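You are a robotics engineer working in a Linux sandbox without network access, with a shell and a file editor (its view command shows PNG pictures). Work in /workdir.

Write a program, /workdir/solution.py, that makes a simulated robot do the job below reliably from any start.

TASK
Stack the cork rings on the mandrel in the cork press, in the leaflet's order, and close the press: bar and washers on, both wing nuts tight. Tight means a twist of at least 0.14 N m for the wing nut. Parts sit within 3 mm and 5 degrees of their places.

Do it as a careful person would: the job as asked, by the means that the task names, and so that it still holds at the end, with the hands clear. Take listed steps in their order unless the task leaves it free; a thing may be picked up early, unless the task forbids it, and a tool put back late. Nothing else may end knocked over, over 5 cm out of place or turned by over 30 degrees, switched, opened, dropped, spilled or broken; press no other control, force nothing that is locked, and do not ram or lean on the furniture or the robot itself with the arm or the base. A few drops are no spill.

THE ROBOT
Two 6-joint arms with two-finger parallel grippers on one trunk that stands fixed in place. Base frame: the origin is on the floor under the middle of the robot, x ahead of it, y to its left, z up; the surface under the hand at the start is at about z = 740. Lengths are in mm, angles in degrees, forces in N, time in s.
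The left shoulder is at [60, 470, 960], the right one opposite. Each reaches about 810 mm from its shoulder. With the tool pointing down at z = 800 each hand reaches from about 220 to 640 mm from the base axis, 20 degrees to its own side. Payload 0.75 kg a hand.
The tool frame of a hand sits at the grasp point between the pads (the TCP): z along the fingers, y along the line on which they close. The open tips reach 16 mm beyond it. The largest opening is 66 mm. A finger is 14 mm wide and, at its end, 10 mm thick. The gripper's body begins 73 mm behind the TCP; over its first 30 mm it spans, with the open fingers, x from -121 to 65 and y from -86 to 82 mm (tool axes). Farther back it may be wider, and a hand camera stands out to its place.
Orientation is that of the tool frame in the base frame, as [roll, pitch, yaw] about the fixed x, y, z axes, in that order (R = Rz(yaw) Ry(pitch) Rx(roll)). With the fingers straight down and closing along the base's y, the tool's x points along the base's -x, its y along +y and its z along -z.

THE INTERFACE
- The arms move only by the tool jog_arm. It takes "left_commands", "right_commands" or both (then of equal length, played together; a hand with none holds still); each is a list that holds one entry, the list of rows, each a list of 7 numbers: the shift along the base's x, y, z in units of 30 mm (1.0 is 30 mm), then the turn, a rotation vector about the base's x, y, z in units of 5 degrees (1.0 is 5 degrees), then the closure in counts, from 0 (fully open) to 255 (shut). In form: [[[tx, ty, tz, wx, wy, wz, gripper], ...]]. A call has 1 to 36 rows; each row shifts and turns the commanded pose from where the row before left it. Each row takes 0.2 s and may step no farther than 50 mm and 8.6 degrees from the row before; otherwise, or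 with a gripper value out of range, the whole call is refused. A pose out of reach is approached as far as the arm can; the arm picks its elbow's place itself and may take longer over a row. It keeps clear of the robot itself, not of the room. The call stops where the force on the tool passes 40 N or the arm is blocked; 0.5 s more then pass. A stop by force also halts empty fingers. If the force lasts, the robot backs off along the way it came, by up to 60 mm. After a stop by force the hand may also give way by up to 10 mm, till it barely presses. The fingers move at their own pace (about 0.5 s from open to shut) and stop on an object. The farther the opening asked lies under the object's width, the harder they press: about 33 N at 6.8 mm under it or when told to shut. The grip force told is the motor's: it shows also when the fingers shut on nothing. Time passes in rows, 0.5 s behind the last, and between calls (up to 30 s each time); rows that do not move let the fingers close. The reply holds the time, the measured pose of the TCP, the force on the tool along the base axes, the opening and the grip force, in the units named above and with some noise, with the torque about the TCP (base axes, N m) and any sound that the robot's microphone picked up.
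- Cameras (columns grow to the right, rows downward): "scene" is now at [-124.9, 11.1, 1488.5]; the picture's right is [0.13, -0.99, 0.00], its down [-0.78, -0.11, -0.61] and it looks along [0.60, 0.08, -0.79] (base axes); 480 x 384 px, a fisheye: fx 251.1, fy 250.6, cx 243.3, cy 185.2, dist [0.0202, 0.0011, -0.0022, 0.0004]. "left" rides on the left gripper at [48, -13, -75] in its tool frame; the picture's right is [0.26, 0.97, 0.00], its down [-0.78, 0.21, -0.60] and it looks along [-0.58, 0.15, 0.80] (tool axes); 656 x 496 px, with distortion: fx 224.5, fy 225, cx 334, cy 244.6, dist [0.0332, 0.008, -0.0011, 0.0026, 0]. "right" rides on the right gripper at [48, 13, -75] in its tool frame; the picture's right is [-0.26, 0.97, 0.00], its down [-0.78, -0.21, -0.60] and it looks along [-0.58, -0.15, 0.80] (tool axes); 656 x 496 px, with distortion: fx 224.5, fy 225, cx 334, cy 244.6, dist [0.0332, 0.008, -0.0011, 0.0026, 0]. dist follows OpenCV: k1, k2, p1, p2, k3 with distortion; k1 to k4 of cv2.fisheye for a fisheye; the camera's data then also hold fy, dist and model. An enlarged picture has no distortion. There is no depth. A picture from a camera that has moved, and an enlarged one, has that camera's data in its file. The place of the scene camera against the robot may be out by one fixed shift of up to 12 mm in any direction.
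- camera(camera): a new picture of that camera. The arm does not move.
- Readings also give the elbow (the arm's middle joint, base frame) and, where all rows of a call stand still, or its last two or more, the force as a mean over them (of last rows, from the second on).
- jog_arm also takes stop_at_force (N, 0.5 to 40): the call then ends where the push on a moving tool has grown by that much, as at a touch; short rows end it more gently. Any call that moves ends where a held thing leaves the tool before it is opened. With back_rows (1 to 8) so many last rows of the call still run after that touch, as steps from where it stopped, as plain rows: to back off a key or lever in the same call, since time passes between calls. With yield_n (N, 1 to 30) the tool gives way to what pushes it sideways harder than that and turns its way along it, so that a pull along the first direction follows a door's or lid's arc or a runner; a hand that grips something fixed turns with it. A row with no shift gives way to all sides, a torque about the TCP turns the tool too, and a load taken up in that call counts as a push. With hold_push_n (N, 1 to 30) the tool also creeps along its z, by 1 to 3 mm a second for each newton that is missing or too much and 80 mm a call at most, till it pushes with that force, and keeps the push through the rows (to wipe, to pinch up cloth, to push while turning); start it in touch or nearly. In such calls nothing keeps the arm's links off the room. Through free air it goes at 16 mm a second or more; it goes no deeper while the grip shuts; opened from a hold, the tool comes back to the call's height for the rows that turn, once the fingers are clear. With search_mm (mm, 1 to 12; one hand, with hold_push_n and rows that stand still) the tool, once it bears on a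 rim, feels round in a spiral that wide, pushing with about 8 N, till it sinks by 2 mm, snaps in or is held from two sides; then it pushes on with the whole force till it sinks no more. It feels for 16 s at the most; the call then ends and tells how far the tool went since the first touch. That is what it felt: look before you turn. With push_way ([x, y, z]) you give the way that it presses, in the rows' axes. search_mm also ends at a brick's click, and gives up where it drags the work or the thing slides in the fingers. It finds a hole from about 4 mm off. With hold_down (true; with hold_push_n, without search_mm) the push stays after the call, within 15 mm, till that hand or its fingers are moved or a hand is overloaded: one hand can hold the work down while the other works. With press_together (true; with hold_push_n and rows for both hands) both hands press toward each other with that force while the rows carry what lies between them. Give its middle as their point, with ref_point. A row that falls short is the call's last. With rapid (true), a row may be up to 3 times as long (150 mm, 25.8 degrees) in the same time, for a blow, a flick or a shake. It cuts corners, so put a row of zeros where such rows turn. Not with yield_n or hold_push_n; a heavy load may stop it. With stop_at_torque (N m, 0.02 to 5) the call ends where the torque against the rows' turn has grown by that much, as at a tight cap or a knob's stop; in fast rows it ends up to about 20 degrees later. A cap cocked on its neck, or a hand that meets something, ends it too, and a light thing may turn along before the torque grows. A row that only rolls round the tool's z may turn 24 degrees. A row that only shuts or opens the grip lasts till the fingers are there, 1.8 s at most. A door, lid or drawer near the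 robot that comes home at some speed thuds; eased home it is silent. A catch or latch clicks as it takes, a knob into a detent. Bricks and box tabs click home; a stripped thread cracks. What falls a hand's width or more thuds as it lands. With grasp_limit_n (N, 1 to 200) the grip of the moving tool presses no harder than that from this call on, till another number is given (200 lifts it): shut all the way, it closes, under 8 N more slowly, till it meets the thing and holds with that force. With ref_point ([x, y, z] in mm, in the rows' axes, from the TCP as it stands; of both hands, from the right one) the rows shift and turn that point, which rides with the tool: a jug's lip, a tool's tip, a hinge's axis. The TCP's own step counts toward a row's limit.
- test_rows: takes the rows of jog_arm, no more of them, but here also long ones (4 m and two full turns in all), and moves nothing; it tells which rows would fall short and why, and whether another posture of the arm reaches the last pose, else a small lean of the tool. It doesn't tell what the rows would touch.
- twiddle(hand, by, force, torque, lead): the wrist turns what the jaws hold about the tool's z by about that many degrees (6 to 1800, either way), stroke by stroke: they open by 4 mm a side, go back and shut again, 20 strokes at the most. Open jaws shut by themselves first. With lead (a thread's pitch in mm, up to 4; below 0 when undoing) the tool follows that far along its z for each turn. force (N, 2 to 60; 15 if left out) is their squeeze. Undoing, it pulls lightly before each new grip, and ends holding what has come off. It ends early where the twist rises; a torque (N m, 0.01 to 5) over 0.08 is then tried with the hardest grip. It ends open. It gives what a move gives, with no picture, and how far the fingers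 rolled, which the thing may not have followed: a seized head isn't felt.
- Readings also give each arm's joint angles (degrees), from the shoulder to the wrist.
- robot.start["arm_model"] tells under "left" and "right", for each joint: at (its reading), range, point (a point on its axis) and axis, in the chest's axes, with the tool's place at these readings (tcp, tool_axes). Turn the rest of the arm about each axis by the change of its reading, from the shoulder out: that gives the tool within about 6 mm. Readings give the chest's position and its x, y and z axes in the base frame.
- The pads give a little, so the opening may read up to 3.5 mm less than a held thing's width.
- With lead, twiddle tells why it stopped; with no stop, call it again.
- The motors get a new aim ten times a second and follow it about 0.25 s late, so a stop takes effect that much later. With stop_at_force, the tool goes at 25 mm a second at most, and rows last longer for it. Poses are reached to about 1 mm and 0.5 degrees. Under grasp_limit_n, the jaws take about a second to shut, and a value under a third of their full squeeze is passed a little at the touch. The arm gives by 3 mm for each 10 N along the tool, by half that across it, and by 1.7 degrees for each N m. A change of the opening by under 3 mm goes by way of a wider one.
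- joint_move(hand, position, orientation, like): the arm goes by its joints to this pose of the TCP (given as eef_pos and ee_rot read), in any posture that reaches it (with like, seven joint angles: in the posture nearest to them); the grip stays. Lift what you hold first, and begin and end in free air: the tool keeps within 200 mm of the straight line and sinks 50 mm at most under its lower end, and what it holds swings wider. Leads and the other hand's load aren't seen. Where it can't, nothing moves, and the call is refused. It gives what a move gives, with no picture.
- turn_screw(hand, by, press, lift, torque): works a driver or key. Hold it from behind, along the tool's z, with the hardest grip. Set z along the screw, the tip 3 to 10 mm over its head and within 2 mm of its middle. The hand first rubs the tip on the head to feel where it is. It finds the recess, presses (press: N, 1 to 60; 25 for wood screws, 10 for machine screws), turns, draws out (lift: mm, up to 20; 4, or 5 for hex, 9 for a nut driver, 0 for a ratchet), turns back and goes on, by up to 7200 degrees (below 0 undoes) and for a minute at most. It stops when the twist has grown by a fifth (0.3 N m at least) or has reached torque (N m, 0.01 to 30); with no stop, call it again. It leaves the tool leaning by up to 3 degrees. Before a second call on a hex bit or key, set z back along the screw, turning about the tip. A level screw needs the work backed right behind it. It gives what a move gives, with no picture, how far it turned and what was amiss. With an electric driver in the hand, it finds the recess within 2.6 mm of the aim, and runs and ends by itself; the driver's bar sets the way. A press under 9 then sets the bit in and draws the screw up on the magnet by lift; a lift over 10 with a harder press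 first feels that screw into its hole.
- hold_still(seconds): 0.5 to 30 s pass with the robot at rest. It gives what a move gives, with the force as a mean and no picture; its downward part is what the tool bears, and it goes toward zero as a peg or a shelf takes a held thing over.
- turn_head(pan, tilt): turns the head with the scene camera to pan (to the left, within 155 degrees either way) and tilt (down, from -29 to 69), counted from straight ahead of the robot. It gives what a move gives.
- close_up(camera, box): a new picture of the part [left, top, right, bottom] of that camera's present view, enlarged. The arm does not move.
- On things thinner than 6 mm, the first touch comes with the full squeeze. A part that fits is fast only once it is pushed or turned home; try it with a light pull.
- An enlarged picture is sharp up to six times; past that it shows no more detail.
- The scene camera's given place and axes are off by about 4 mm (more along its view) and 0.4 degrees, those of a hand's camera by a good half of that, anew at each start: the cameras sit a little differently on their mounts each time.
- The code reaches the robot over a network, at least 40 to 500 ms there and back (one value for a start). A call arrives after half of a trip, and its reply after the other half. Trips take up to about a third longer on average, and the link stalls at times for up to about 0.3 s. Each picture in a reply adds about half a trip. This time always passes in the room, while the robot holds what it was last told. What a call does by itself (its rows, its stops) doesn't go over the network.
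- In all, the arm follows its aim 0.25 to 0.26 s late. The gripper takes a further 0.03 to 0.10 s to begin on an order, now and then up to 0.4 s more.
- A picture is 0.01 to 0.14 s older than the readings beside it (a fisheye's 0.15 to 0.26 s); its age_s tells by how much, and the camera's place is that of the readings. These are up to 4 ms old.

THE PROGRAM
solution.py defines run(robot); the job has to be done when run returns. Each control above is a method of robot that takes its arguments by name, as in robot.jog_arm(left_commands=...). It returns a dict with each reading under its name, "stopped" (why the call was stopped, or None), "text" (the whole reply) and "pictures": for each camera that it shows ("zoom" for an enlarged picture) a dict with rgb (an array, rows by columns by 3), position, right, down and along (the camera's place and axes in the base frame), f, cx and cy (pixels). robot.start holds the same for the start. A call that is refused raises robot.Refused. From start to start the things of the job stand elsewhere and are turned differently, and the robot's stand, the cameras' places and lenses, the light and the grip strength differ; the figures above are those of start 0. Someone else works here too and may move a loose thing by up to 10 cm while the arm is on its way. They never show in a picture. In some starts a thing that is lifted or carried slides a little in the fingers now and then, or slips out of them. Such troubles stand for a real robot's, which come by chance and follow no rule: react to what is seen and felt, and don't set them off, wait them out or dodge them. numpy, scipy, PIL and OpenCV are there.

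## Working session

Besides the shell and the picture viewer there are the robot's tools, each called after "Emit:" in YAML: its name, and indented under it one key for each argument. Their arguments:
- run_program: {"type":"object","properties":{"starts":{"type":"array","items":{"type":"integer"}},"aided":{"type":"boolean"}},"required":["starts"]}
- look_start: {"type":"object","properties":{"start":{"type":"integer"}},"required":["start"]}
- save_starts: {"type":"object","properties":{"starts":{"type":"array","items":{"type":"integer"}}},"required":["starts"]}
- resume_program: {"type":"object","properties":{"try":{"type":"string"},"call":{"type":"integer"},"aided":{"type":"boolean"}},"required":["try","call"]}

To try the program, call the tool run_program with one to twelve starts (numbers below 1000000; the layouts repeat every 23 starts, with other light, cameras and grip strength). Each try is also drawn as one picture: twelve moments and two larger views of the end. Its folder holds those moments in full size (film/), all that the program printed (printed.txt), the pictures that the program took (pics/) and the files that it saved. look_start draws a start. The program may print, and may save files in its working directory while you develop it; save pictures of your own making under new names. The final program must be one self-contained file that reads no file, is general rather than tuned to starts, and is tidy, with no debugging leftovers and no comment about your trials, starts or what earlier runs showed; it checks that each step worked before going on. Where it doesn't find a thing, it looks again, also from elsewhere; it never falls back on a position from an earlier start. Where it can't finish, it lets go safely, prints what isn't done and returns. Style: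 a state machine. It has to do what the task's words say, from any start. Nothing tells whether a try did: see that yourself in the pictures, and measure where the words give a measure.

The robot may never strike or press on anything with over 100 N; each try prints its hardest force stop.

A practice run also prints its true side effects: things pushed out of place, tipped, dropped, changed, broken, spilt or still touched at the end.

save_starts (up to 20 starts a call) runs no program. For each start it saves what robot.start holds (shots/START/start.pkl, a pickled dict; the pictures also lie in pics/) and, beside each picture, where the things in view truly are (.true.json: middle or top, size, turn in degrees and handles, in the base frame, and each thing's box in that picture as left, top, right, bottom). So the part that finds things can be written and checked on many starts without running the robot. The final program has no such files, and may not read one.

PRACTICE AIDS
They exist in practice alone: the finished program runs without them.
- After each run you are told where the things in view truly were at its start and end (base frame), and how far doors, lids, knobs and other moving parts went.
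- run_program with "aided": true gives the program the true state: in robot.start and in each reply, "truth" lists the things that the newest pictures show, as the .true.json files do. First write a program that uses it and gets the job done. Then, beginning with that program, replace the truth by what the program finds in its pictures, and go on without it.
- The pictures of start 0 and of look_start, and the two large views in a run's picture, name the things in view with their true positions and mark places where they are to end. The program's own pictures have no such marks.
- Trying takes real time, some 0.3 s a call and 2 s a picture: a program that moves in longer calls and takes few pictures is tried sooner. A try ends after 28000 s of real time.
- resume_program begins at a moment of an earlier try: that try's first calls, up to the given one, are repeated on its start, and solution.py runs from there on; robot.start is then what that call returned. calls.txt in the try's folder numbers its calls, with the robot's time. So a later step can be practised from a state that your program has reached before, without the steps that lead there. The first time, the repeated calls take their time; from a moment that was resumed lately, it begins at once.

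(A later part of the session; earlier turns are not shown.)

```bash
cd /workdir; cat src/e_*.py src/f_*.py
```

```text
# ---------------------------------------------------------------------------------------------
# The arm's kinematics, and how its true pose differs from its readings.
# ---------------------------------------------------------------------------------------------

SIDES = {"left": 1, "right": -1}
UPPER_ARM, FOREARM, HAND = np.array([59.55, 0, 300]), 300.0, 199.7
JOINT_LOW, JOINT_HIGH = np.array([-100, -95, 26, -160, 15, -165]), np.array([100, 66, 170, 160, 118, 165])


def shoulder(side):
    return np.array([60.0, 470.0 * SIDES[side], 960.0])


def links(side, q):
    """The frames of the upper arm, the forearm and the tool at the joint angles q."""
    upper = frame(shoulder(side), rot_z(q[0]) @ rot_y(q[1]))
    fore = upper @ frame(UPPER_ARM, rot_y(q[2]) @ rot_z(q[3]))
    return upper, fore, fore @ frame(FOREARM * UP, rot_y(q[4]) @ rot_z(q[5])) @ frame(HAND * UP)


def forward(side, q):
    return links(side, q)[2]


def solve(side, pose):
    """The joint angles for a tool pose; the arm stretched toward it if it is out of reach."""
    wrist = pose[:3, 3] - HAND * pose[:3, 2] - shoulder(side)
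    a, d = np.linalg.norm(UPPER_ARM), np.linalg.norm(wrist)
    lean = angle_between(wrist, UP)
    inner, outer = (math.degrees(math.acos(max(-1, min(1, (u * u + d * d - v * v) / (2 * u * d)))))
                    for u, v in ((a, FOREARM), (FOREARM, a)))
    pitch = lean - inner - angle_between(UPPER_ARM, UP)
    hand = (rot_z(heading(wrist)) @ rot_y(lean + outer)).T @ pose[:3, :3]
    return np.array([heading(wrist), pitch, lean + outer - pitch, heading(hand[:, 2]),
                     angle_between(hand[:, 2], UP), heading([-hand[2, 0], hand[2, 1]])])


def strain(q):
    """What a posture costs: near zero when it is easy, infinite beyond the joints' ranges."""
    slack = np.minimum(q - JOINT_LOW, JOINT_HIGH - q)
    if slack.min() < 0:
        return np.inf
    return np.exp(-slack / 8).sum() + 2 * np.exp(-slack[2] / 12) + (q[3] / 150) ** 2 + (q[5] / 220) ** 2


def pointing(azimuth, tilt):
    """Tool axes that point down and, by tilt, toward the azimuth, with the hand's camera trailing."""
    return rot_z(azimuth) @ rot_y(180 - tilt)


class Calibration:
    """A Kalman filter for where one hand and its camera truly are, given the arm's readings."""

    OFFSET, SAG, BASE, MOUNT, LOCAL = (slice(6 * k, 6 * k + 6) for k in range(5))
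    SPREAD = np.array([3, 3, 3, 3, 3, 3, 0.01, 0.6, 0.8, 2, 2, 2, 12, 12, 8, 0.2, 0.2, 0.01,
                       2.5, 2.5, 2.5, 0.22, 0.22, 0.22, 0.6, 0.6, 0.6, 0.15, 0.15, 0.15])
    PICTURE_NOISE = np.diag([0.4, 0.4, 0.4, 0.1, 0.1, 0.1]) ** 2

    def __init__(self, side, mount):
        self.side, self.mount = side, mount
        self.x, self.covariance = np.zeros(30), np.diag(self.SPREAD ** 2)
        self.posture = np.zeros(6)

    def weight_torques(self, q):
        upper, fore, tool = links(self.side, q)
        wrist = apply(fore, FOREARM * UP)
        pitch_axis = (tool[:3, :3] @ rot_z(-q[5]))[:, 1]
        joints = [(upper[:3, 3], upper[:3, 1]), (fore[:3, 3], upper[:3, 1]),
                  (wrist, fore[:3, 2]), (wrist, pitch_axis), (wrist, tool[:3, 2])]
        masses = [(apply(tool, [-20, 0, -110]), 0.7), ((fore[:3, 3] + wrist) / 2, 0.6),
                  (apply(upper, UPPER_ARM / 2), 0.8)]
        return np.array([0] + [sum(0.0098 * mass * (axis[1] * (place - point)[0] - axis[0] * (place - point)[1])
                                   for place, mass in masses[:count])
                               for (point, axis), count in zip(joints, (3, 2, 1, 1, 1))])

    def tool(self, q, x=None):
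        """The true tool pose at the joint readings q."""
        x = self.x if x is None else x
        pose = forward(self.side, q + x[self.OFFSET] + x[self.SAG] * self.weight_torques(q))
        base = frame(shoulder(self.side))
        return nudged(nudged(base, x[self.BASE]) @ inverse(base) @ pose, x[self.LOCAL] * self.kinship(q))

    def camera(self, q, x=None):
        x = self.x if x is None else x
        return self.tool(q, x) @ nudged(self.mount, x[self.MOUNT])

    def joints(self, pose, rounds=4):
        """The joint readings at which the tool truly has that pose."""
        q = solve(self.side, pose)
        for _ in range(rounds):
            q = solve(self.side, nudged(forward(self.side, q), difference(pose, self.tool(q))))
        return q

    def kinship(self, q):
        """How much of the small error that was last seen still holds at the posture q."""
        return np.exp(-np.sum(((q - self.posture) / 45) ** 2))

    def expect(self, q):
        """Move on to the posture q: the camera's slope by the parameters and its pose's covariance."""
        kept = np.ones(30)
        kept[self.LOCAL], self.posture = min(self.kinship(q), 0.97), q
        self.x = self.x * kept
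        self.covariance = self.covariance * np.outer(kept, kept) + np.diag((1 - kept ** 2) * self.SPREAD ** 2)
        camera = self.camera(q)
        slope = jacobian(lambda x: difference(self.camera(q, x), camera), self.x, np.full(30, 0.01))[1]
        return slope, slope @ self.covariance @ slope.T + self.PICTURE_NOISE

    def learn(self, slope, miss, noise):
        gain = self.covariance @ slope.T @ np.linalg.inv(slope @ self.covariance @ slope.T + noise)
        self.x = self.x + gain @ miss
        self.covariance = self.covariance - gain @ slope @ self.covariance

    def register_mount(self, items, offsets):
        """Learn from (view, finger) pairs, each finger at its offset from the tool; tells whether they fit."""
        view, fits = items[0][0], []
        _, pixels, normals = map(np.concatenate, zip(*(view.outline(shape, offset)
                                                       for (_, shape), offset in zip(items[:2], offsets))))
        peak = np.subtract(cv2.minMaxLoc(blur(view.votes(pixels, normals, 90), 3))[3], 90)
        across = -self.mount[:3, :2] @ peak / view.scale(np.zeros(3))
        for depth in (-4, 0, 4):
            guess = np.r_[across + depth * self.mount[:3, 2], 0, 0, 0]
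            fit = snap(items, lambda x: [self.mount @ inverse(nudged(self.mount, guess + x)) @ offset
                                         for offset in offsets], [3, 3, 3, 0.2, 0.2, 0.2], (14, 9, 6, 4, 3, 2))
            fits.append((fit, guess + fit.x))
        fit, mount = max(fits, key=lambda f: f[0].score)
        if fit.score > 0.4:
            self.learn(np.eye(30)[self.MOUNT], mount - self.x[self.MOUNT],
                       np.linalg.inv(fit.information / 20 + 1e-3 * np.eye(6)))
        return fit.score > 0.4

    def register(self, view, q, landmarks, solids):
        """Learn from a wide picture of known things, if they are recognised.

        Gives the small motion that still takes them to where this picture shows them, or None.
        """
        slope, covariance = self.expect(q)
        view.pose = self.camera(q)
        fit, pose = find_camera(view, covariance, landmarks, solids)
        if fit is None:
            return None
        noise = np.linalg.inv(fit.information / 12 + 1e-4 * np.eye(6)) + self.PICTURE_NOISE
        miss = difference(pose, view.pose)
        if miss @ np.linalg.solve(covariance + noise, miss) > 60:
            return None
        self.learn(slope, miss, noise)
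        view.pose = self.camera(q)
        return view.pose @ inverse(pose)


def find_camera(view, covariance, landmarks, solids):
    """The camera pose, within that covariance, from which the landmarks meet the picture's edges."""
    seen = [(thing, view.outline(thing.shape, thing.pose, solids, border=25)) for thing in landmarks]
    seen = [(thing, outline) for thing, outline in seen if len(outline[0]) > 10]
    if not seen:
        return None, None
    points = np.concatenate([apply(thing.pose, outline[0]) for thing, outline in seen]) - view.eye
    a, b = np.concatenate([outline[2] for _, outline in seen]).T
    chance = np.random.default_rng(0)
    some = chance.permutation(len(points))[:300]
    points, twice = points[some], np.c_[a * a - b * b, 2 * a * b][some]
    root = np.linalg.cholesky(covariance).T
    doubt = np.radians(np.sqrt(np.trace(covariance[3:, 3:]))) * view.focal[0]
    trials, start = np.zeros((1, 6)), view.pose
    for blurring, spread, count in ((3, 1.2, 8000), (2, 3 / doubt, 3000), (1, 1.5 / doubt, 1500))[int(doubt < 4):]:
        if doubt > 1.5:
            spread = 1.2 if len(trials) == 1 else min(spread, 0.5)
            trials = trials[chance.integers(len(trials), size=count)] + spread * chance.normal(size=(count, 6)) @ root
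            grain, scores = blur(view.grain, blurring), []
            for lot in np.split(trials, count // 250):
                axes = Rotation.from_rotvec(lot[:, 3:], degrees=True).as_matrix() @ start[:3, :3]
                met = view.sample(grain, view.pixel((points - lot[:, None, :3]) @ axes))
                scores.extend(np.maximum((met * twice).sum(2), 0).sum(1))
            trials = trials[np.argsort(scores)[:-41:-1]]
    sigma, fits = 2 * np.sqrt(np.diag(covariance)), []
    for trial in trials[:30:10]:
        view.pose = nudged(start, trial)
        fit = snap([(view, thing.shape) for thing, _ in seen],
                   lambda x: [view.pose @ inverse(nudged(view.pose, x)) @ thing.pose for thing, _ in seen],
                   sigma, (4, 2.5, 1.5) if doubt > 4 else (2, 1.5), solids)
        fits.append((fit, nudged(view.pose, fit.x)))
    view.pose = start
    fit, pose = max(fits, key=lambda f: f[0].evidence)
    return (fit, pose) if fit.score > 0.33 and fit.count > 80 else (None, None)


# ---------------------------------------------------------------------------------------------
# One arm: its body, its motions and its camera.
# ---------------------------------------------------------------------------------------------

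WIDEST, TIP = 66.0, 16.0


def block(xs, ys, zs):
    return Shape(1).box(xs, ys, zs, drawn=False).solids[0]


def finger_shape(side):
    """A finger in the tool's axes, with the inner edge of its tip at y = 0."""
    def section(back):
        xs, ys = (-1.5 - 0.357 * back, 8.5 + 0.193 * back), (0.101 * back - 0.1, min(1.6 + 0.451 * back, 26))
        return np.array([(xs[i], side * ys[k], TIP - back) for i, k in ((0, 0), (1, 0), (1, 1), (0, 1))])

    tip, near, pocket = section(0), section(22), np.array([2.25, side * 1.7, -1.74])
    shape = Shape(1.0).draw(segment(tip[0], tip[1], 0.8), *(segment(tip[k], near[k], 1) for k in range(3)),
                            *(segment(pocket, pocket + 0.6 * (near[k] - tip[k]), 1.3) for k in range(2)))
    shape.solids.append(Solid(np.concatenate([tip, section(54), section(72), section(72) - 17 * UP])))
    return shape


FINGERS = {side: finger_shape(side) for side in (-1, 1)}
HAND_BODY = [block((-35, 30), (-84, 84), (-105, -73)), block((28, 65), (-30, 30), (-100, -73)),
             block((-121, -35), (-32, 32), (-160, -97)), block((-40, 35), (-45, 45), (-225, -105))]
FOREARM_BODY = block((-30, 30), (-35, 35), (0, FOREARM))
WALLS = [block((-200, 900), ys, (TABLE, 1500)) for ys in ((-900, -660), (660, 900))]


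def fingers(tool, opening):
    return [shape.solids[0].at(tool @ frame([0, side * opening / 2, 0])) for side, shape in FINGERS.items()]


class Obstacles:
    """Solids standing on the table, to be kept clear of."""

    def __init__(self, solids):
        self.solids = [*solids, *WALLS]
        self.low, self.high = (np.array([getattr(s, end) for s in self.solids]).reshape(-1, 3)
                               for end in ("low", "high"))

    def gap(self, solid, enough, floor=True):
        """The solid's distance from the nearest of them, up to enough; without floor, all under it is ignored."""
        near = (np.maximum(self.low - solid.high, solid.low - self.high) < enough).all(1)
        near &= floor | (self.high[:, 2] > solid.low[2] + 1)
        above = solid.low[2] - TABLE
        return min(enough, above if floor or above < -1 else enough,
                   *(solid.gap(self.solids[k]) for k in np.flatnonzero(near)))

    def room(self, side, tool, opening, enough=20, floor=True):
        """The free room round the fingers, and round the rest of the hand and the forearm."""
        forearm = FOREARM_BODY.at(links(side, solve(side, tool))[1])
        return (min(self.gap(solid, enough, floor) for solid in fingers(tool, opening)),
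                min(self.gap(solid, enough) for solid in (forearm, *(s.at(tool) for s in HAND_BODY))))


class Arm:
    """Moves one hand to true poses. The joints stick, so their slack is tracked and taken up."""

    SLACK = np.array([0.12, 0.95, 0.4, 0.1, 0.13, 0.13])

    def __init__(self, robot, side):
        self.robot, self.side = robot, side
        self.read(robot.start)
        self.lens = View.of(robot.start["pictures"][side])
        self.calibration = Calibration(side, inverse(forward(side, self.q)) @ self.lens.pose)
        self.aim = forward(side, self.q)   # the commanded pose
        self.slack, self.closure = np.zeros(6), 0
        self.load, self.width = None, 0    # the thing in the fingers, in the tool's frame, and its width there

    def read(self, reply):
        self.angles = reply[f"{self.side}_joint angles"]
        self.q = np.array(self.angles, float)[[0, 1, 3, 4, 5, 6]]
        self.q[[0, 3, 5]] *= -SIDES[self.side]
        self.opening, self.squeeze = reply[f"{self.side}_opening"], reply[f"{self.side}_finger_force"]
        self.force = np.array(reply.get(f"{self.side}_mean force", reply[f"{self.side}_wrist_force"]))
        self.torque = np.array(reply[f"{self.side}_ft_torque"])
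        self.stopped = reply.get("stopped")

    @property
    def pose(self):
        return self.calibration.tool(self.q)

    @property
    def held(self):
        """The thing in the fingers, in the base frame."""
        return Thing(self.load.kind, self.pose @ self.load.pose)

    @property
    def holding(self):
        return self.load is not None and -4 < self.opening - self.width < 1.5

    @property
    def bearing(self):
        """The downward push that the shoulder's motor gives, its friction included, in N."""
        upper, _, tool = links(self.side, self.q)
        arm = (tool[:3, 3] - upper[:3, 3]) / 1000
        return -(np.cross(arm, self.force) + self.torque) @ upper[:3, 1] / np.hypot(*arm[:2])

    def jog(self, steps, **options):
        """Play steps (shift in mm, turn in degrees) of the commanded pose; tells whether all were played."""
        rows = [[*map(float, np.divide(step, [30, 30, 30, 5, 5, 5])), self.closure] for step in steps]
        for lot in np.array_split(np.arange(len(rows)), -(-len(rows) // 36)):
            self.read(self.robot.jog_arm(**{f"{self.side}_commands": [[rows[k] for k in lot]]}, **options))
            if self.stopped:
                self.aim, self.slack = forward(self.side, self.q), np.zeros(6)
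                return False
            for k in lot:
                self.aim = nudged(self.aim, steps[k])
        return True

    def anchor(self):
        """In free air, command the aim outright: from then on it is known exactly, until a stop."""
        angles = Rotation.from_matrix(self.aim[:3, :3]).as_euler("xyz", degrees=True)
        self.read(self.robot.joint_move(hand=self.side, position=self.aim[:3, 3].tolist(),
                                        orientation=angles.tolist(), like=list(self.angles)))

    def relax(self):
        """Bring the commands to the middle of the joints' slack, where the arm doesn't creep."""
        middle = forward(self.side, solve(self.side, self.aim) - self.slack)
        self.jog([difference(middle, self.aim)])
        self.slack = np.zeros(6)

    def roll(self, angle, pace=23, **options):
        """Turn the last joint alone, by about pace degrees a row."""
        count = int(abs(angle) / pace) + 1
        return self.jog([np.r_[0, 0, 0, self.aim[:3, 2] * angle / count]] * count, **options)

    def follow(self, postures, rest=2, touch=False, **options):
        """Go through these postures, one to a row, each joint's command leading it by its slack.

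        With touch the shoulder keeps what it has fallen behind, and so presses a little harder each time.
        """
        start, lead, aim, steps = self.q, self.slack, self.aim, []
        sag = wrap(solve(self.side, aim) - start - lead)
        low, high = -self.SLACK, self.SLACK.copy()
        if touch:
            high[1] = max(high[1], lead[1])
        for before, posture in zip([start, *postures], postures):
            lead = np.clip(lead + 25 * (posture - before), low, high)
            last, aim = aim, forward(self.side, posture + sag + lead)
            step = difference(aim, last)
            parts = int(max(np.linalg.norm(step[:3]) / 48, np.linalg.norm(step[3:]) / 8.4)) + 1
            steps += [step / parts] * parts
        done = self.jog(steps + [np.zeros(6)] * rest, **options)
        if done:
            behind = lead + postures[-1] - self.q
            moved = np.abs(self.q - start) > 0.25
            self.slack = behind if touch else np.where(moved, lead, np.clip(behind, -self.SLACK, self.SLACK))
            record(self, start, postures, lead, touch)
        return done

    @staticmethod
    def eased(count):
        share = np.arange(1, count + 1) / count
        return 0.3 * share + 0.7 * share * share * (3 - 2 * share)

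    def swing_to(self, q, pace=30):
        """Go straight in joint space, by about pace mm a row."""
        way = difference(forward(self.side, q), forward(self.side, self.q))
        length = max(np.linalg.norm(way[:3]), 5 * np.linalg.norm(way[3:]), 3 * np.abs(q - self.q).max())
        return self.follow([self.q + share * (q - self.q) for share in self.eased(int(length / pace) + 2)])

    def glide(self, pose, pace=8, **options):
        """Go straight to a true tool pose, by about pace mm a row."""
        start, goal = forward(self.side, self.q), forward(self.side, self.calibration.joints(pose))
        way = difference(goal, start)
        count = int(max(np.linalg.norm(way[:3]), 3 * np.linalg.norm(way[3:])) / pace) + 1
        shares = np.arange(1, count + 1) / count if options else self.eased(count)
        return self.follow([solve(self.side, nudged(start, share * way)) for share in shares], **options)

    def levers(self, point, rise):
        """The joint changes for a unit nudge of a point of the hand, sparing the sticky joints."""
        def travel(q):
            return difference(forward(self.side, q) @ frame(point), forward(self.side, self.q) @ frame(point))

        yaw = 8 if self.load and self.load.kind == "bar" else 1
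        weights = np.array([10, 10, 10 * rise, 1, 1, yaw])[:, None]
        free = [0, 1, 3, 4, 5] if rise else [0, 3, 4, 5]
        slope = jacobian(travel, self.q, np.full(6, 0.01))[1][:, free] * weights
        change = np.zeros((6, 6))
        change[free] = np.linalg.solve(slope.T @ slope + 0.3 * np.eye(len(free)), (slope * weights).T)
        return change

    def arc(self, point):
        """How a point of the hand moves for each millimetre that the shoulder alone lowers it."""
        way = apply(self.calibration.tool(self.q + np.eye(6)[1]), point) - apply(self.pose, point)
        return way / -way[2]

    def sink(self, nudge, point):
        """Nudge a point of the hand softly downward: with the wrist first, and then the shoulder."""
        change = self.levers(point, True) @ nudge
        down = np.eye(6)[1] * max(change[1], 0)
        change[1] = 0
        return self.follow([self.q + change + share * down for share in np.linspace(0, 1, int(down[1] / 0.25) + 2)],
                           touch=True)

    def settle(self, pose, point=(0, 0, 0), level=0.5, height=1.0, tries=8):
        """Bring the hand to a true pose, with that point of it to within level and height mm."""
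        for _ in range(tries):
            miss = difference(pose @ frame(point), self.pose @ frame(point))
            if np.linalg.norm(miss[:3]) > 4 or np.linalg.norm(miss[3:]) > 1.6:
                done = self.glide(pose, 5)
            elif np.hypot(*miss[:2]) > level or abs(miss[2]) > height:
                done = self.follow([self.q + self.levers(point, abs(miss[2]) > 0.6 * height) @ miss])
            else:
                return True
            if not done:
                return False
        return np.linalg.norm(miss[:3]) < 2 * (level + height)

    def grip(self, opening, **options):
        """Set the fingers' opening; 0 shuts them on whatever is between them."""
        self.closure = int(round(255 * np.clip(1 - opening / WIDEST, 0, 1)))
        return self.jog([np.zeros(6)] * 4, **options)

    def clear_way(self, postures, obstacles, margin):
        """Whether the hand and its load keep clear on straight joint moves through these postures."""
        for a, b in zip(postures, postures[1:]):
            length = 8 * np.abs(b - a)[:3].max() + 3 * np.abs(b - a)[3:].max()
            for share in np.linspace(0, 1, int(length / 15) + 2):
                q = a + share * (b - a)
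                tool = self.calibration.tool(q)
                away = min(np.linalg.norm(difference(tool, self.calibration.tool(end))[:3])
                           for end in (postures[0], postures[-1]))
                need = min(margin, 0.25 * away - 2)
                load = Thing(self.load.kind, tool @ self.load.pose).solids if self.load else []
                if min(*obstacles.room(self.side, tool, self.opening, margin),
                       *(obstacles.gap(solid, margin) for solid in load)) < need:
                    return False
        return True

    def raised(self, q, z, drawn_in=0):
        """A posture like q with the tool at least at the height z, drawn in as far as that takes."""
        tool = forward(self.side, q)
        inward = unit((shoulder(self.side) - tool[:3, 3]) * [1, 1, 0])
        for back in range(drawn_in, 300, 20):
            above = solve(self.side, shifted(tool, max(z - tool[2, 3], 0) * UP + back * inward))
            if above[2] > JOINT_LOW[2] + 5:
                break
        if np.abs(above - q)[[3, 5]].max() > 60:
            above[[3, 5]] = q[[3, 5]]
        return np.clip(above, JOINT_LOW, JOINT_HIGH)

    def route(self, goal, obstacles):
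        """The shortest of a few ways up, over and down to the goal posture that keeps clear."""
        def lifts(q):
            return [[]] + [[self.raised(q, z, back)] for z in (830, 900, 990, 1060, 1130) for back in (0, 100)]

        def length(way):
            return sum(np.linalg.norm((b - a) * [1, 1, 1, 0.4, 0.4, 0.3]) + 5 for a, b in zip(way, way[1:]))

        ways = sorted(([self.q, *up, *down, goal] for up in lifts(self.q) for down in lifts(goal)), key=length)
        for margin in (25, 10):
            for way in ways:
                if self.clear_way(way, obstacles, margin):
                    return way[1:]
        return None

    def travel(self, pose, obstacles):
        """Go to a true tool pose through free air; tells whether the hand got there."""
        way = self.route(self.calibration.joints(pose), obstacles)
        if way is None or not all(self.swing_to(q, 22 if self.load else 30) for q in way):
            return False
        return np.linalg.norm(difference(pose, self.pose)[:3]) < 4 or self.glide(pose)

    def look(self, points=None, border=0):
        """A picture from the hand: wide, or enlarged to hold these points and border mm round them."""
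        self.lens.pose = self.calibration.camera(self.q)
        if points is None:
            view = View.of(self.robot.camera(camera=self.side)["pictures"][self.side])
        else:
            pixels, size = self.lens.project(points), np.array(self.lens.rgb.shape[1::-1])
            extent = np.ptp(pixels, axis=0) + 2 * border * self.lens.scale(np.mean(points, 0))
            half = size / 2 * np.clip((extent / size).max(), 1 / 5, 0.8)
            middle = np.clip((pixels.min(0) + pixels.max(0)) / 2, half, size - half)
            box = [int(round(value)) for value in (*(middle - half), *(middle + half))]
            view = View.of(self.robot.close_up(camera=self.side, box=box)["pictures"]["zoom"])
        view.pose = self.lens.pose
        view.blinds = fingers(self.pose, self.opening) + (self.held.solids if self.load and points is None else [])
        return view

    def find_fingers(self):
        """Learn how the camera sits on the hand from how it sees the fingertips."""
        items, offsets = [], []
        for opening in (26, WIDEST):
            self.grip(opening)
            view = self.look(apply(self.pose, [[0, -opening / 2, 0], [0, opening / 2, 0]]), 22)
            view.pose, view.blinds = self.calibration.mount, []
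            items += [(view, shape) for shape in FINGERS.values()]
            offsets += [frame([0, side * self.opening / 2, 0]) for side in FINGERS]
        return self.calibration.register_mount(items, offsets)
```

```bash
cd /workdir; cat src/g_*.py src/h_*.py
```

```text
# ---------------------------------------------------------------------------------------------
# Choosing how to take a part and how to set it down.
# ---------------------------------------------------------------------------------------------

CORNER = np.array([8.5, 0, TIP])   # the fingertips' corner on the camera's side
ALL_ROUND = tuple(range(0, 360, 15))
BACK_OFF = 45


@dataclass(frozen=True)
class Hold:
    """A way to hold a part."""
    kind: str
    tilt: float               # of the fingers from the part's axis
    price: float              # what speaks against it
    width: float
    height: float             # of the fingertips' corner over the part's underside
    turns: tuple = ALL_ROUND  # about the part's axis
    aside: float = 0          # how far from the axis, toward the wrist

    def grip(self, turn=None, higher=0):
        """The tool's pose in the part's frame."""
        lift, axes, size = self.height + higher, pointing(0, self.tilt), HEIGHT[self.kind]
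        behind = min(-5 * axes[0, 0], 0.35 * abs(size - lift) / math.tan(math.radians(max(self.tilt, 1))))
        return (frame(axes=rot_z(self.turns[0] if turn is None else turn))
                @ frame([-behind - self.aside, 0, lift - size / 2] - axes @ CORNER, axes))


def holds(kind, prices, *more):
    return [Hold(kind, tilt, price, *more) for tilt, price in prices.items()]


RING_TILTS = {0: 0.2, 15: 0, 25: 0, 34: 0.1, 43: 0.4, 58: 1.5}
HOLDS = {
    "mandrel": holds("mandrel", {25: 0.2, 35: 0, 43: 0, 55: 0.2, 70: 0.6}, 6.3, 50),
    "bar": (holds("bar", {0: 0, 12: 0, 24: 0.1, 34: 0.3, 43: 0.7}, 30, 3, (-90, 90))
            + holds("bar", {12: 0.9, 24: 0.9, 34: 1.0, 43: 1.4}, 30, 3, (-90, 90), 25)),
    "washer": holds("washer", {0: 0, 10: 0.1, 20: 0.4, 30: 1.0}, 23.4, 0),
    "nut": (holds("nut", {0: 0, 10: 0.1, 20: 0.3, 30: 0.8, 40: 1.5}, 14.6, 1.2, (0, 180, -18, 18, 162, 198))
            + holds("nut", {78: 3}, 37, 9, (-90, 90))),
    **{kind: holds(kind, RING_TILTS, 31, 2 if HEIGHT[kind] > 10 else 0.7) for kind in RINGS}}


@dataclass(frozen=True, eq=False)
class Grasp:
    arm: Arm
    part: Thing
    hold: Hold
    grip: np.ndarray
    opening: float
    grounded: bool   # whether the fingertips have to touch what the part lies on


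@dataclass(frozen=True, eq=False)
class Seat:
    """Where a part is to be put, and how far above that it meets its rod or hole, if any."""
    pose: np.ndarray
    depth: float = 0
    turns: tuple = tuple(range(0, 360, 10))

    def at(self, height, turn=0):
        return self.pose @ frame(height * UP, rot_z(turn))

    def moved(self, motion):
        return Seat(motion @ self.pose, self.depth, self.turns)


def backed(tool, distance):
    return tool @ frame(-distance * UP)


def crowding(rooms):
    """What it costs to have so little room round the fingers and the hand."""
    finger, body = np.min(rooms, 0)
    return np.inf if finger < 0.5 or body < 4 else 2 * np.exp(-finger / 2.5) + 3 * np.exp(-body / 7)


def cheapest(options, extra):
    """The best of (cost, option) pairs, once the dear extra cost is added: (cost, option)."""
    best = (np.inf, None)
    for cost, option in sorted(options, key=lambda pair: pair[0]):
        if cost >= best[0]:
            break
        best = min(best, (cost + extra(option), option), key=lambda pair: pair[0])
    return best


def plan_pick(arm, part, hold, obstacles):
    """The best way for this arm to take the part in that hold: (cost, grasp)."""
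    if span(part.place, shoulder(arm.side)) > 830:
        return np.inf, None
    levels = {0: 0} if part.tilt < 4 else {-2.5: 0, 0: 0.5} if part.kind == "washer" else {0: 0, 1.5: 0.3, 3: 0.6}
    options = []
    for turn in hold.turns:
        tool = part.pose @ hold.grip(turn)
        if tool[2, 2] < -0.5:
            cost = max(strain(arm.calibration.joints(backed(tool, back), 1)) for back in (0, BACK_OFF))
            cost += 0.3 * (part.kind == "nut" and turn % 90 > 0)
            options += [(cost + price + 0.15 * (7 - play),
                         Grasp(arm, part, hold, hold.grip(turn, higher), hold.width + 2 * play, hold.height + higher == 0))
                        for higher, price in levels.items() for play in (7, 4) if cost < np.inf]

    def extra(grasp):
        return crowding([obstacles.room(arm.side, backed(part.pose @ grasp.grip, back), grasp.opening, floor=False)
                         for back in (0, 20)])

    return cheapest(options, extra)


def descent(side, hold, grip, seat, turn, obstacles):
    """How near to its seat the hand can bring the part, and what that costs: (cost, height)."""
    best, rooms = (np.inf, None), []
    for height in np.linspace(seat.depth, 0, math.ceil(seat.depth / 12) + 1):
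        tool = seat.at(height, turn) @ grip
        rooms.append(obstacles.room(side, tool, hold.width + 8, floor=False))
        cost = crowding(rooms) + strain(solve(side, tool)) / 4
        if cost == np.inf:
            break
        if height == 0 or hold.kind in RINGS and height < seat.depth:
            best = min(best, (cost + (height / 80) ** 2, height))
    return best


def plan_place(arm, hold, grip, seat, obstacles):
    """The best turn about its axis with which to bring the part to its seat: (cost, turn)."""
    options = [(strain(arm.calibration.joints(seat.at(seat.depth + 20, turn) @ grip, 1)), turn) for turn in seat.turns]
    return cheapest(options, lambda turn: descent(arm.side, hold, grip, seat, turn, obstacles)[0])
# ---------------------------------------------------------------------------------------------
# Close work, guided by the hand's own camera.
# ---------------------------------------------------------------------------------------------

PAD = np.array([3.5, 0, 14.0])   # the middle between the fingertips
HOVER = 18
EXTENT = {"mandrel": 22, "bar": 85, "nut": 22, "washer": 15, **dict.fromkeys(RINGS, 20)}
SURE = 0.42                      # the score from which a close-up counts as showing a part


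def underside(thing):
    return apply(thing.pose, -HEIGHT[thing.kind] / 2 * UP)


def sight(arm, part, reach, solids):
    """What a close-up shows of a part that is expected within reach mm."""
    if part.kind == "mandrel" and part.tilt < 20:
        view = arm.look([part.place - 65 * UP], EXTENT[part.kind] + reach)
        found = best_match(view, "stand", [frame(part.place)], reach, [4, 4, 1, 0.2, 0.2, 0], ())[1]
        found = Thing(part.kind, found.pose, found.score)
    else:
        view = arm.look([part.place], EXTENT[part.kind] + reach)
        found = best_match(view, part.kind, [part.pose], reach, [4, 4, 2, 3, 3, 6], solids)[1]
    log('sight', part.kind, found.score, difference(found.pose, part.pose), found.place, found.tilt)
    shot(view, [found], 'sight')
    return found


def inspect(arm, view):
    """Refit the part in the fingers to a picture from the hand."""
    held, blinds = arm.held, fingers(arm.pose, arm.opening)
    view.blinds, pad = blinds, arm.pose @ frame(PAD)

    def turned(x):
        return pad @ nudged(np.eye(4), x) @ inverse(pad) @ held.pose

    if held.kind == "mandrel":
        def place(x):
            return [turned(np.r_[0, x[1], 0, x[2:], 0]) @ frame((x[0] + slid) * UP)]

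        best = Thing(held.kind, held.pose, -1)
        for slid in (0, -3, 3, -6, -9, 6, -12, -15):
            fit = snap([(view, held.shape)], place, [2, 0.4, 1, 0.3], (14, 9, 6, 4, 3, 2))
            best = max(best, Thing(held.kind, place(fit.x)[0], fit.score), key=lambda thing: thing.score)
            if best.score > 0.8:
                break
    else:
        sigma = [2, 2, 2, 4, 4, 3]
        best = best_match(view, held.kind, [held.pose], 4, sigma, ())[1]
        if best.score < 0.55:
            guesses = [turned([0, 0, 0, 0, pivot, 0]) for pivot in range(-48, 49, 8)]
            best = max(best, best_match(view, held.kind, guesses, 8, sigma, ())[1], key=lambda thing: thing.score)
    log('inspect', best.score, difference(inverse(arm.pose) @ best.pose, arm.load.pose), arm.opening)
    if best.score > 0.3:
        arm.load = Thing(held.kind, inverse(arm.pose) @ best.pose, best.score)
    view.blinds = blinds + arm.held.solids
    return best.score > 0.3


def find_rod(view, expected):
    """The top of the mandrel, which may lean in its hole but keeps its height."""
    shape = SHAPES["rod top"]
    pose = frame(view.hit(view.project(slide(view, shape, frame(expected), 7)[1][:3, 3]), expected[2]))
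    fit, pose = fit_pose([view], shape, pose, [2, 2, 0.05, 1, 1, 0], (6, 4, 3, 2))
    return Thing("rod top", pose, fit.score)


def find_hole(view, expected):
    """The mandrel's hole in the press."""
    shape = SHAPES["hole"]
    fit, pose = fit_pose([view], shape, slide(view, shape, frame(expected), 3)[1], [0.3, 0.3, 0.3, 0, 0, 0], (4, 3, 2))
    return Thing("hole", pose, fit.score)


def enter(arm, mouth, axes, depth):
    """Ease the held part's underside down through the mouth by depth mm; tells whether it went in."""
    foot, stalled = underside(arm.load), 0
    arc = arm.arc(foot)
    arm.glide(frame(mouth - 7 * arc + HEIGHT[arm.load.kind] / 2 * UP, axes) @ inverse(arm.load.pose), 6)
    log('  near', underside(arm.held) - mouth, arm.bearing)
    for step in range(12):
        offset = underside(arm.held) - mouth
        height, miss = offset[2], np.linalg.norm(offset + offset[2] * arc)
        if height < -depth or not arm.holding or arm.stopped or stalled > 18 or arm.bearing > 8:
            break
        if height < -1.5:
            aim = (height - 6) * UP
        elif height > 5.5 or height > 2 and miss > 0.8 and step < 4:
            aim = -3 * arc
        else:
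            aim = (4 - min(height, 0)) * arc
        arm.sink(np.r_[aim - offset, rotvec(axes @ arm.held.pose[:3, :3].T)], foot)
        reached = (underside(arm.held) - mouth)[2]
        stalled = max(stalled + reached - aim[2] - (height - reached), 0) if reached < 2 else 0
        log('  sink', aim[2], '->', underside(arm.held) - mouth, 'miss', (underside(arm.held) - mouth + reached * arc)[:2], arm.bearing, stalled)
    return arm.holding and (underside(arm.held) - mouth)[2] < -depth


def learn_from_touch(arm, mouth):
    """The mandrel's foot rests beside its hole, so a picture tells just where it is in the hand."""
    view = arm.look([mouth], 22)
    if inspect(arm, view):
        foot = view.hit(view.project(underside(arm.held)), mouth[2])
        log('touch', foot - underside(arm.held), foot - mouth)
        shot(view, [arm.held], 'touch')
        if 1.2 < span(foot, mouth) < 15:
            foot, old, axis = apply(inverse(arm.pose), foot), underside(arm.load), arm.load.pose[:3, 2]
            new = unit(old + axis * ((PAD - old) @ axis) - foot)
            arm.load = Thing("mandrel", frame(foot + HEIGHT["mandrel"] / 2 * new,
                                              swing(axis, new) @ arm.load.pose[:3, :3]))
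```

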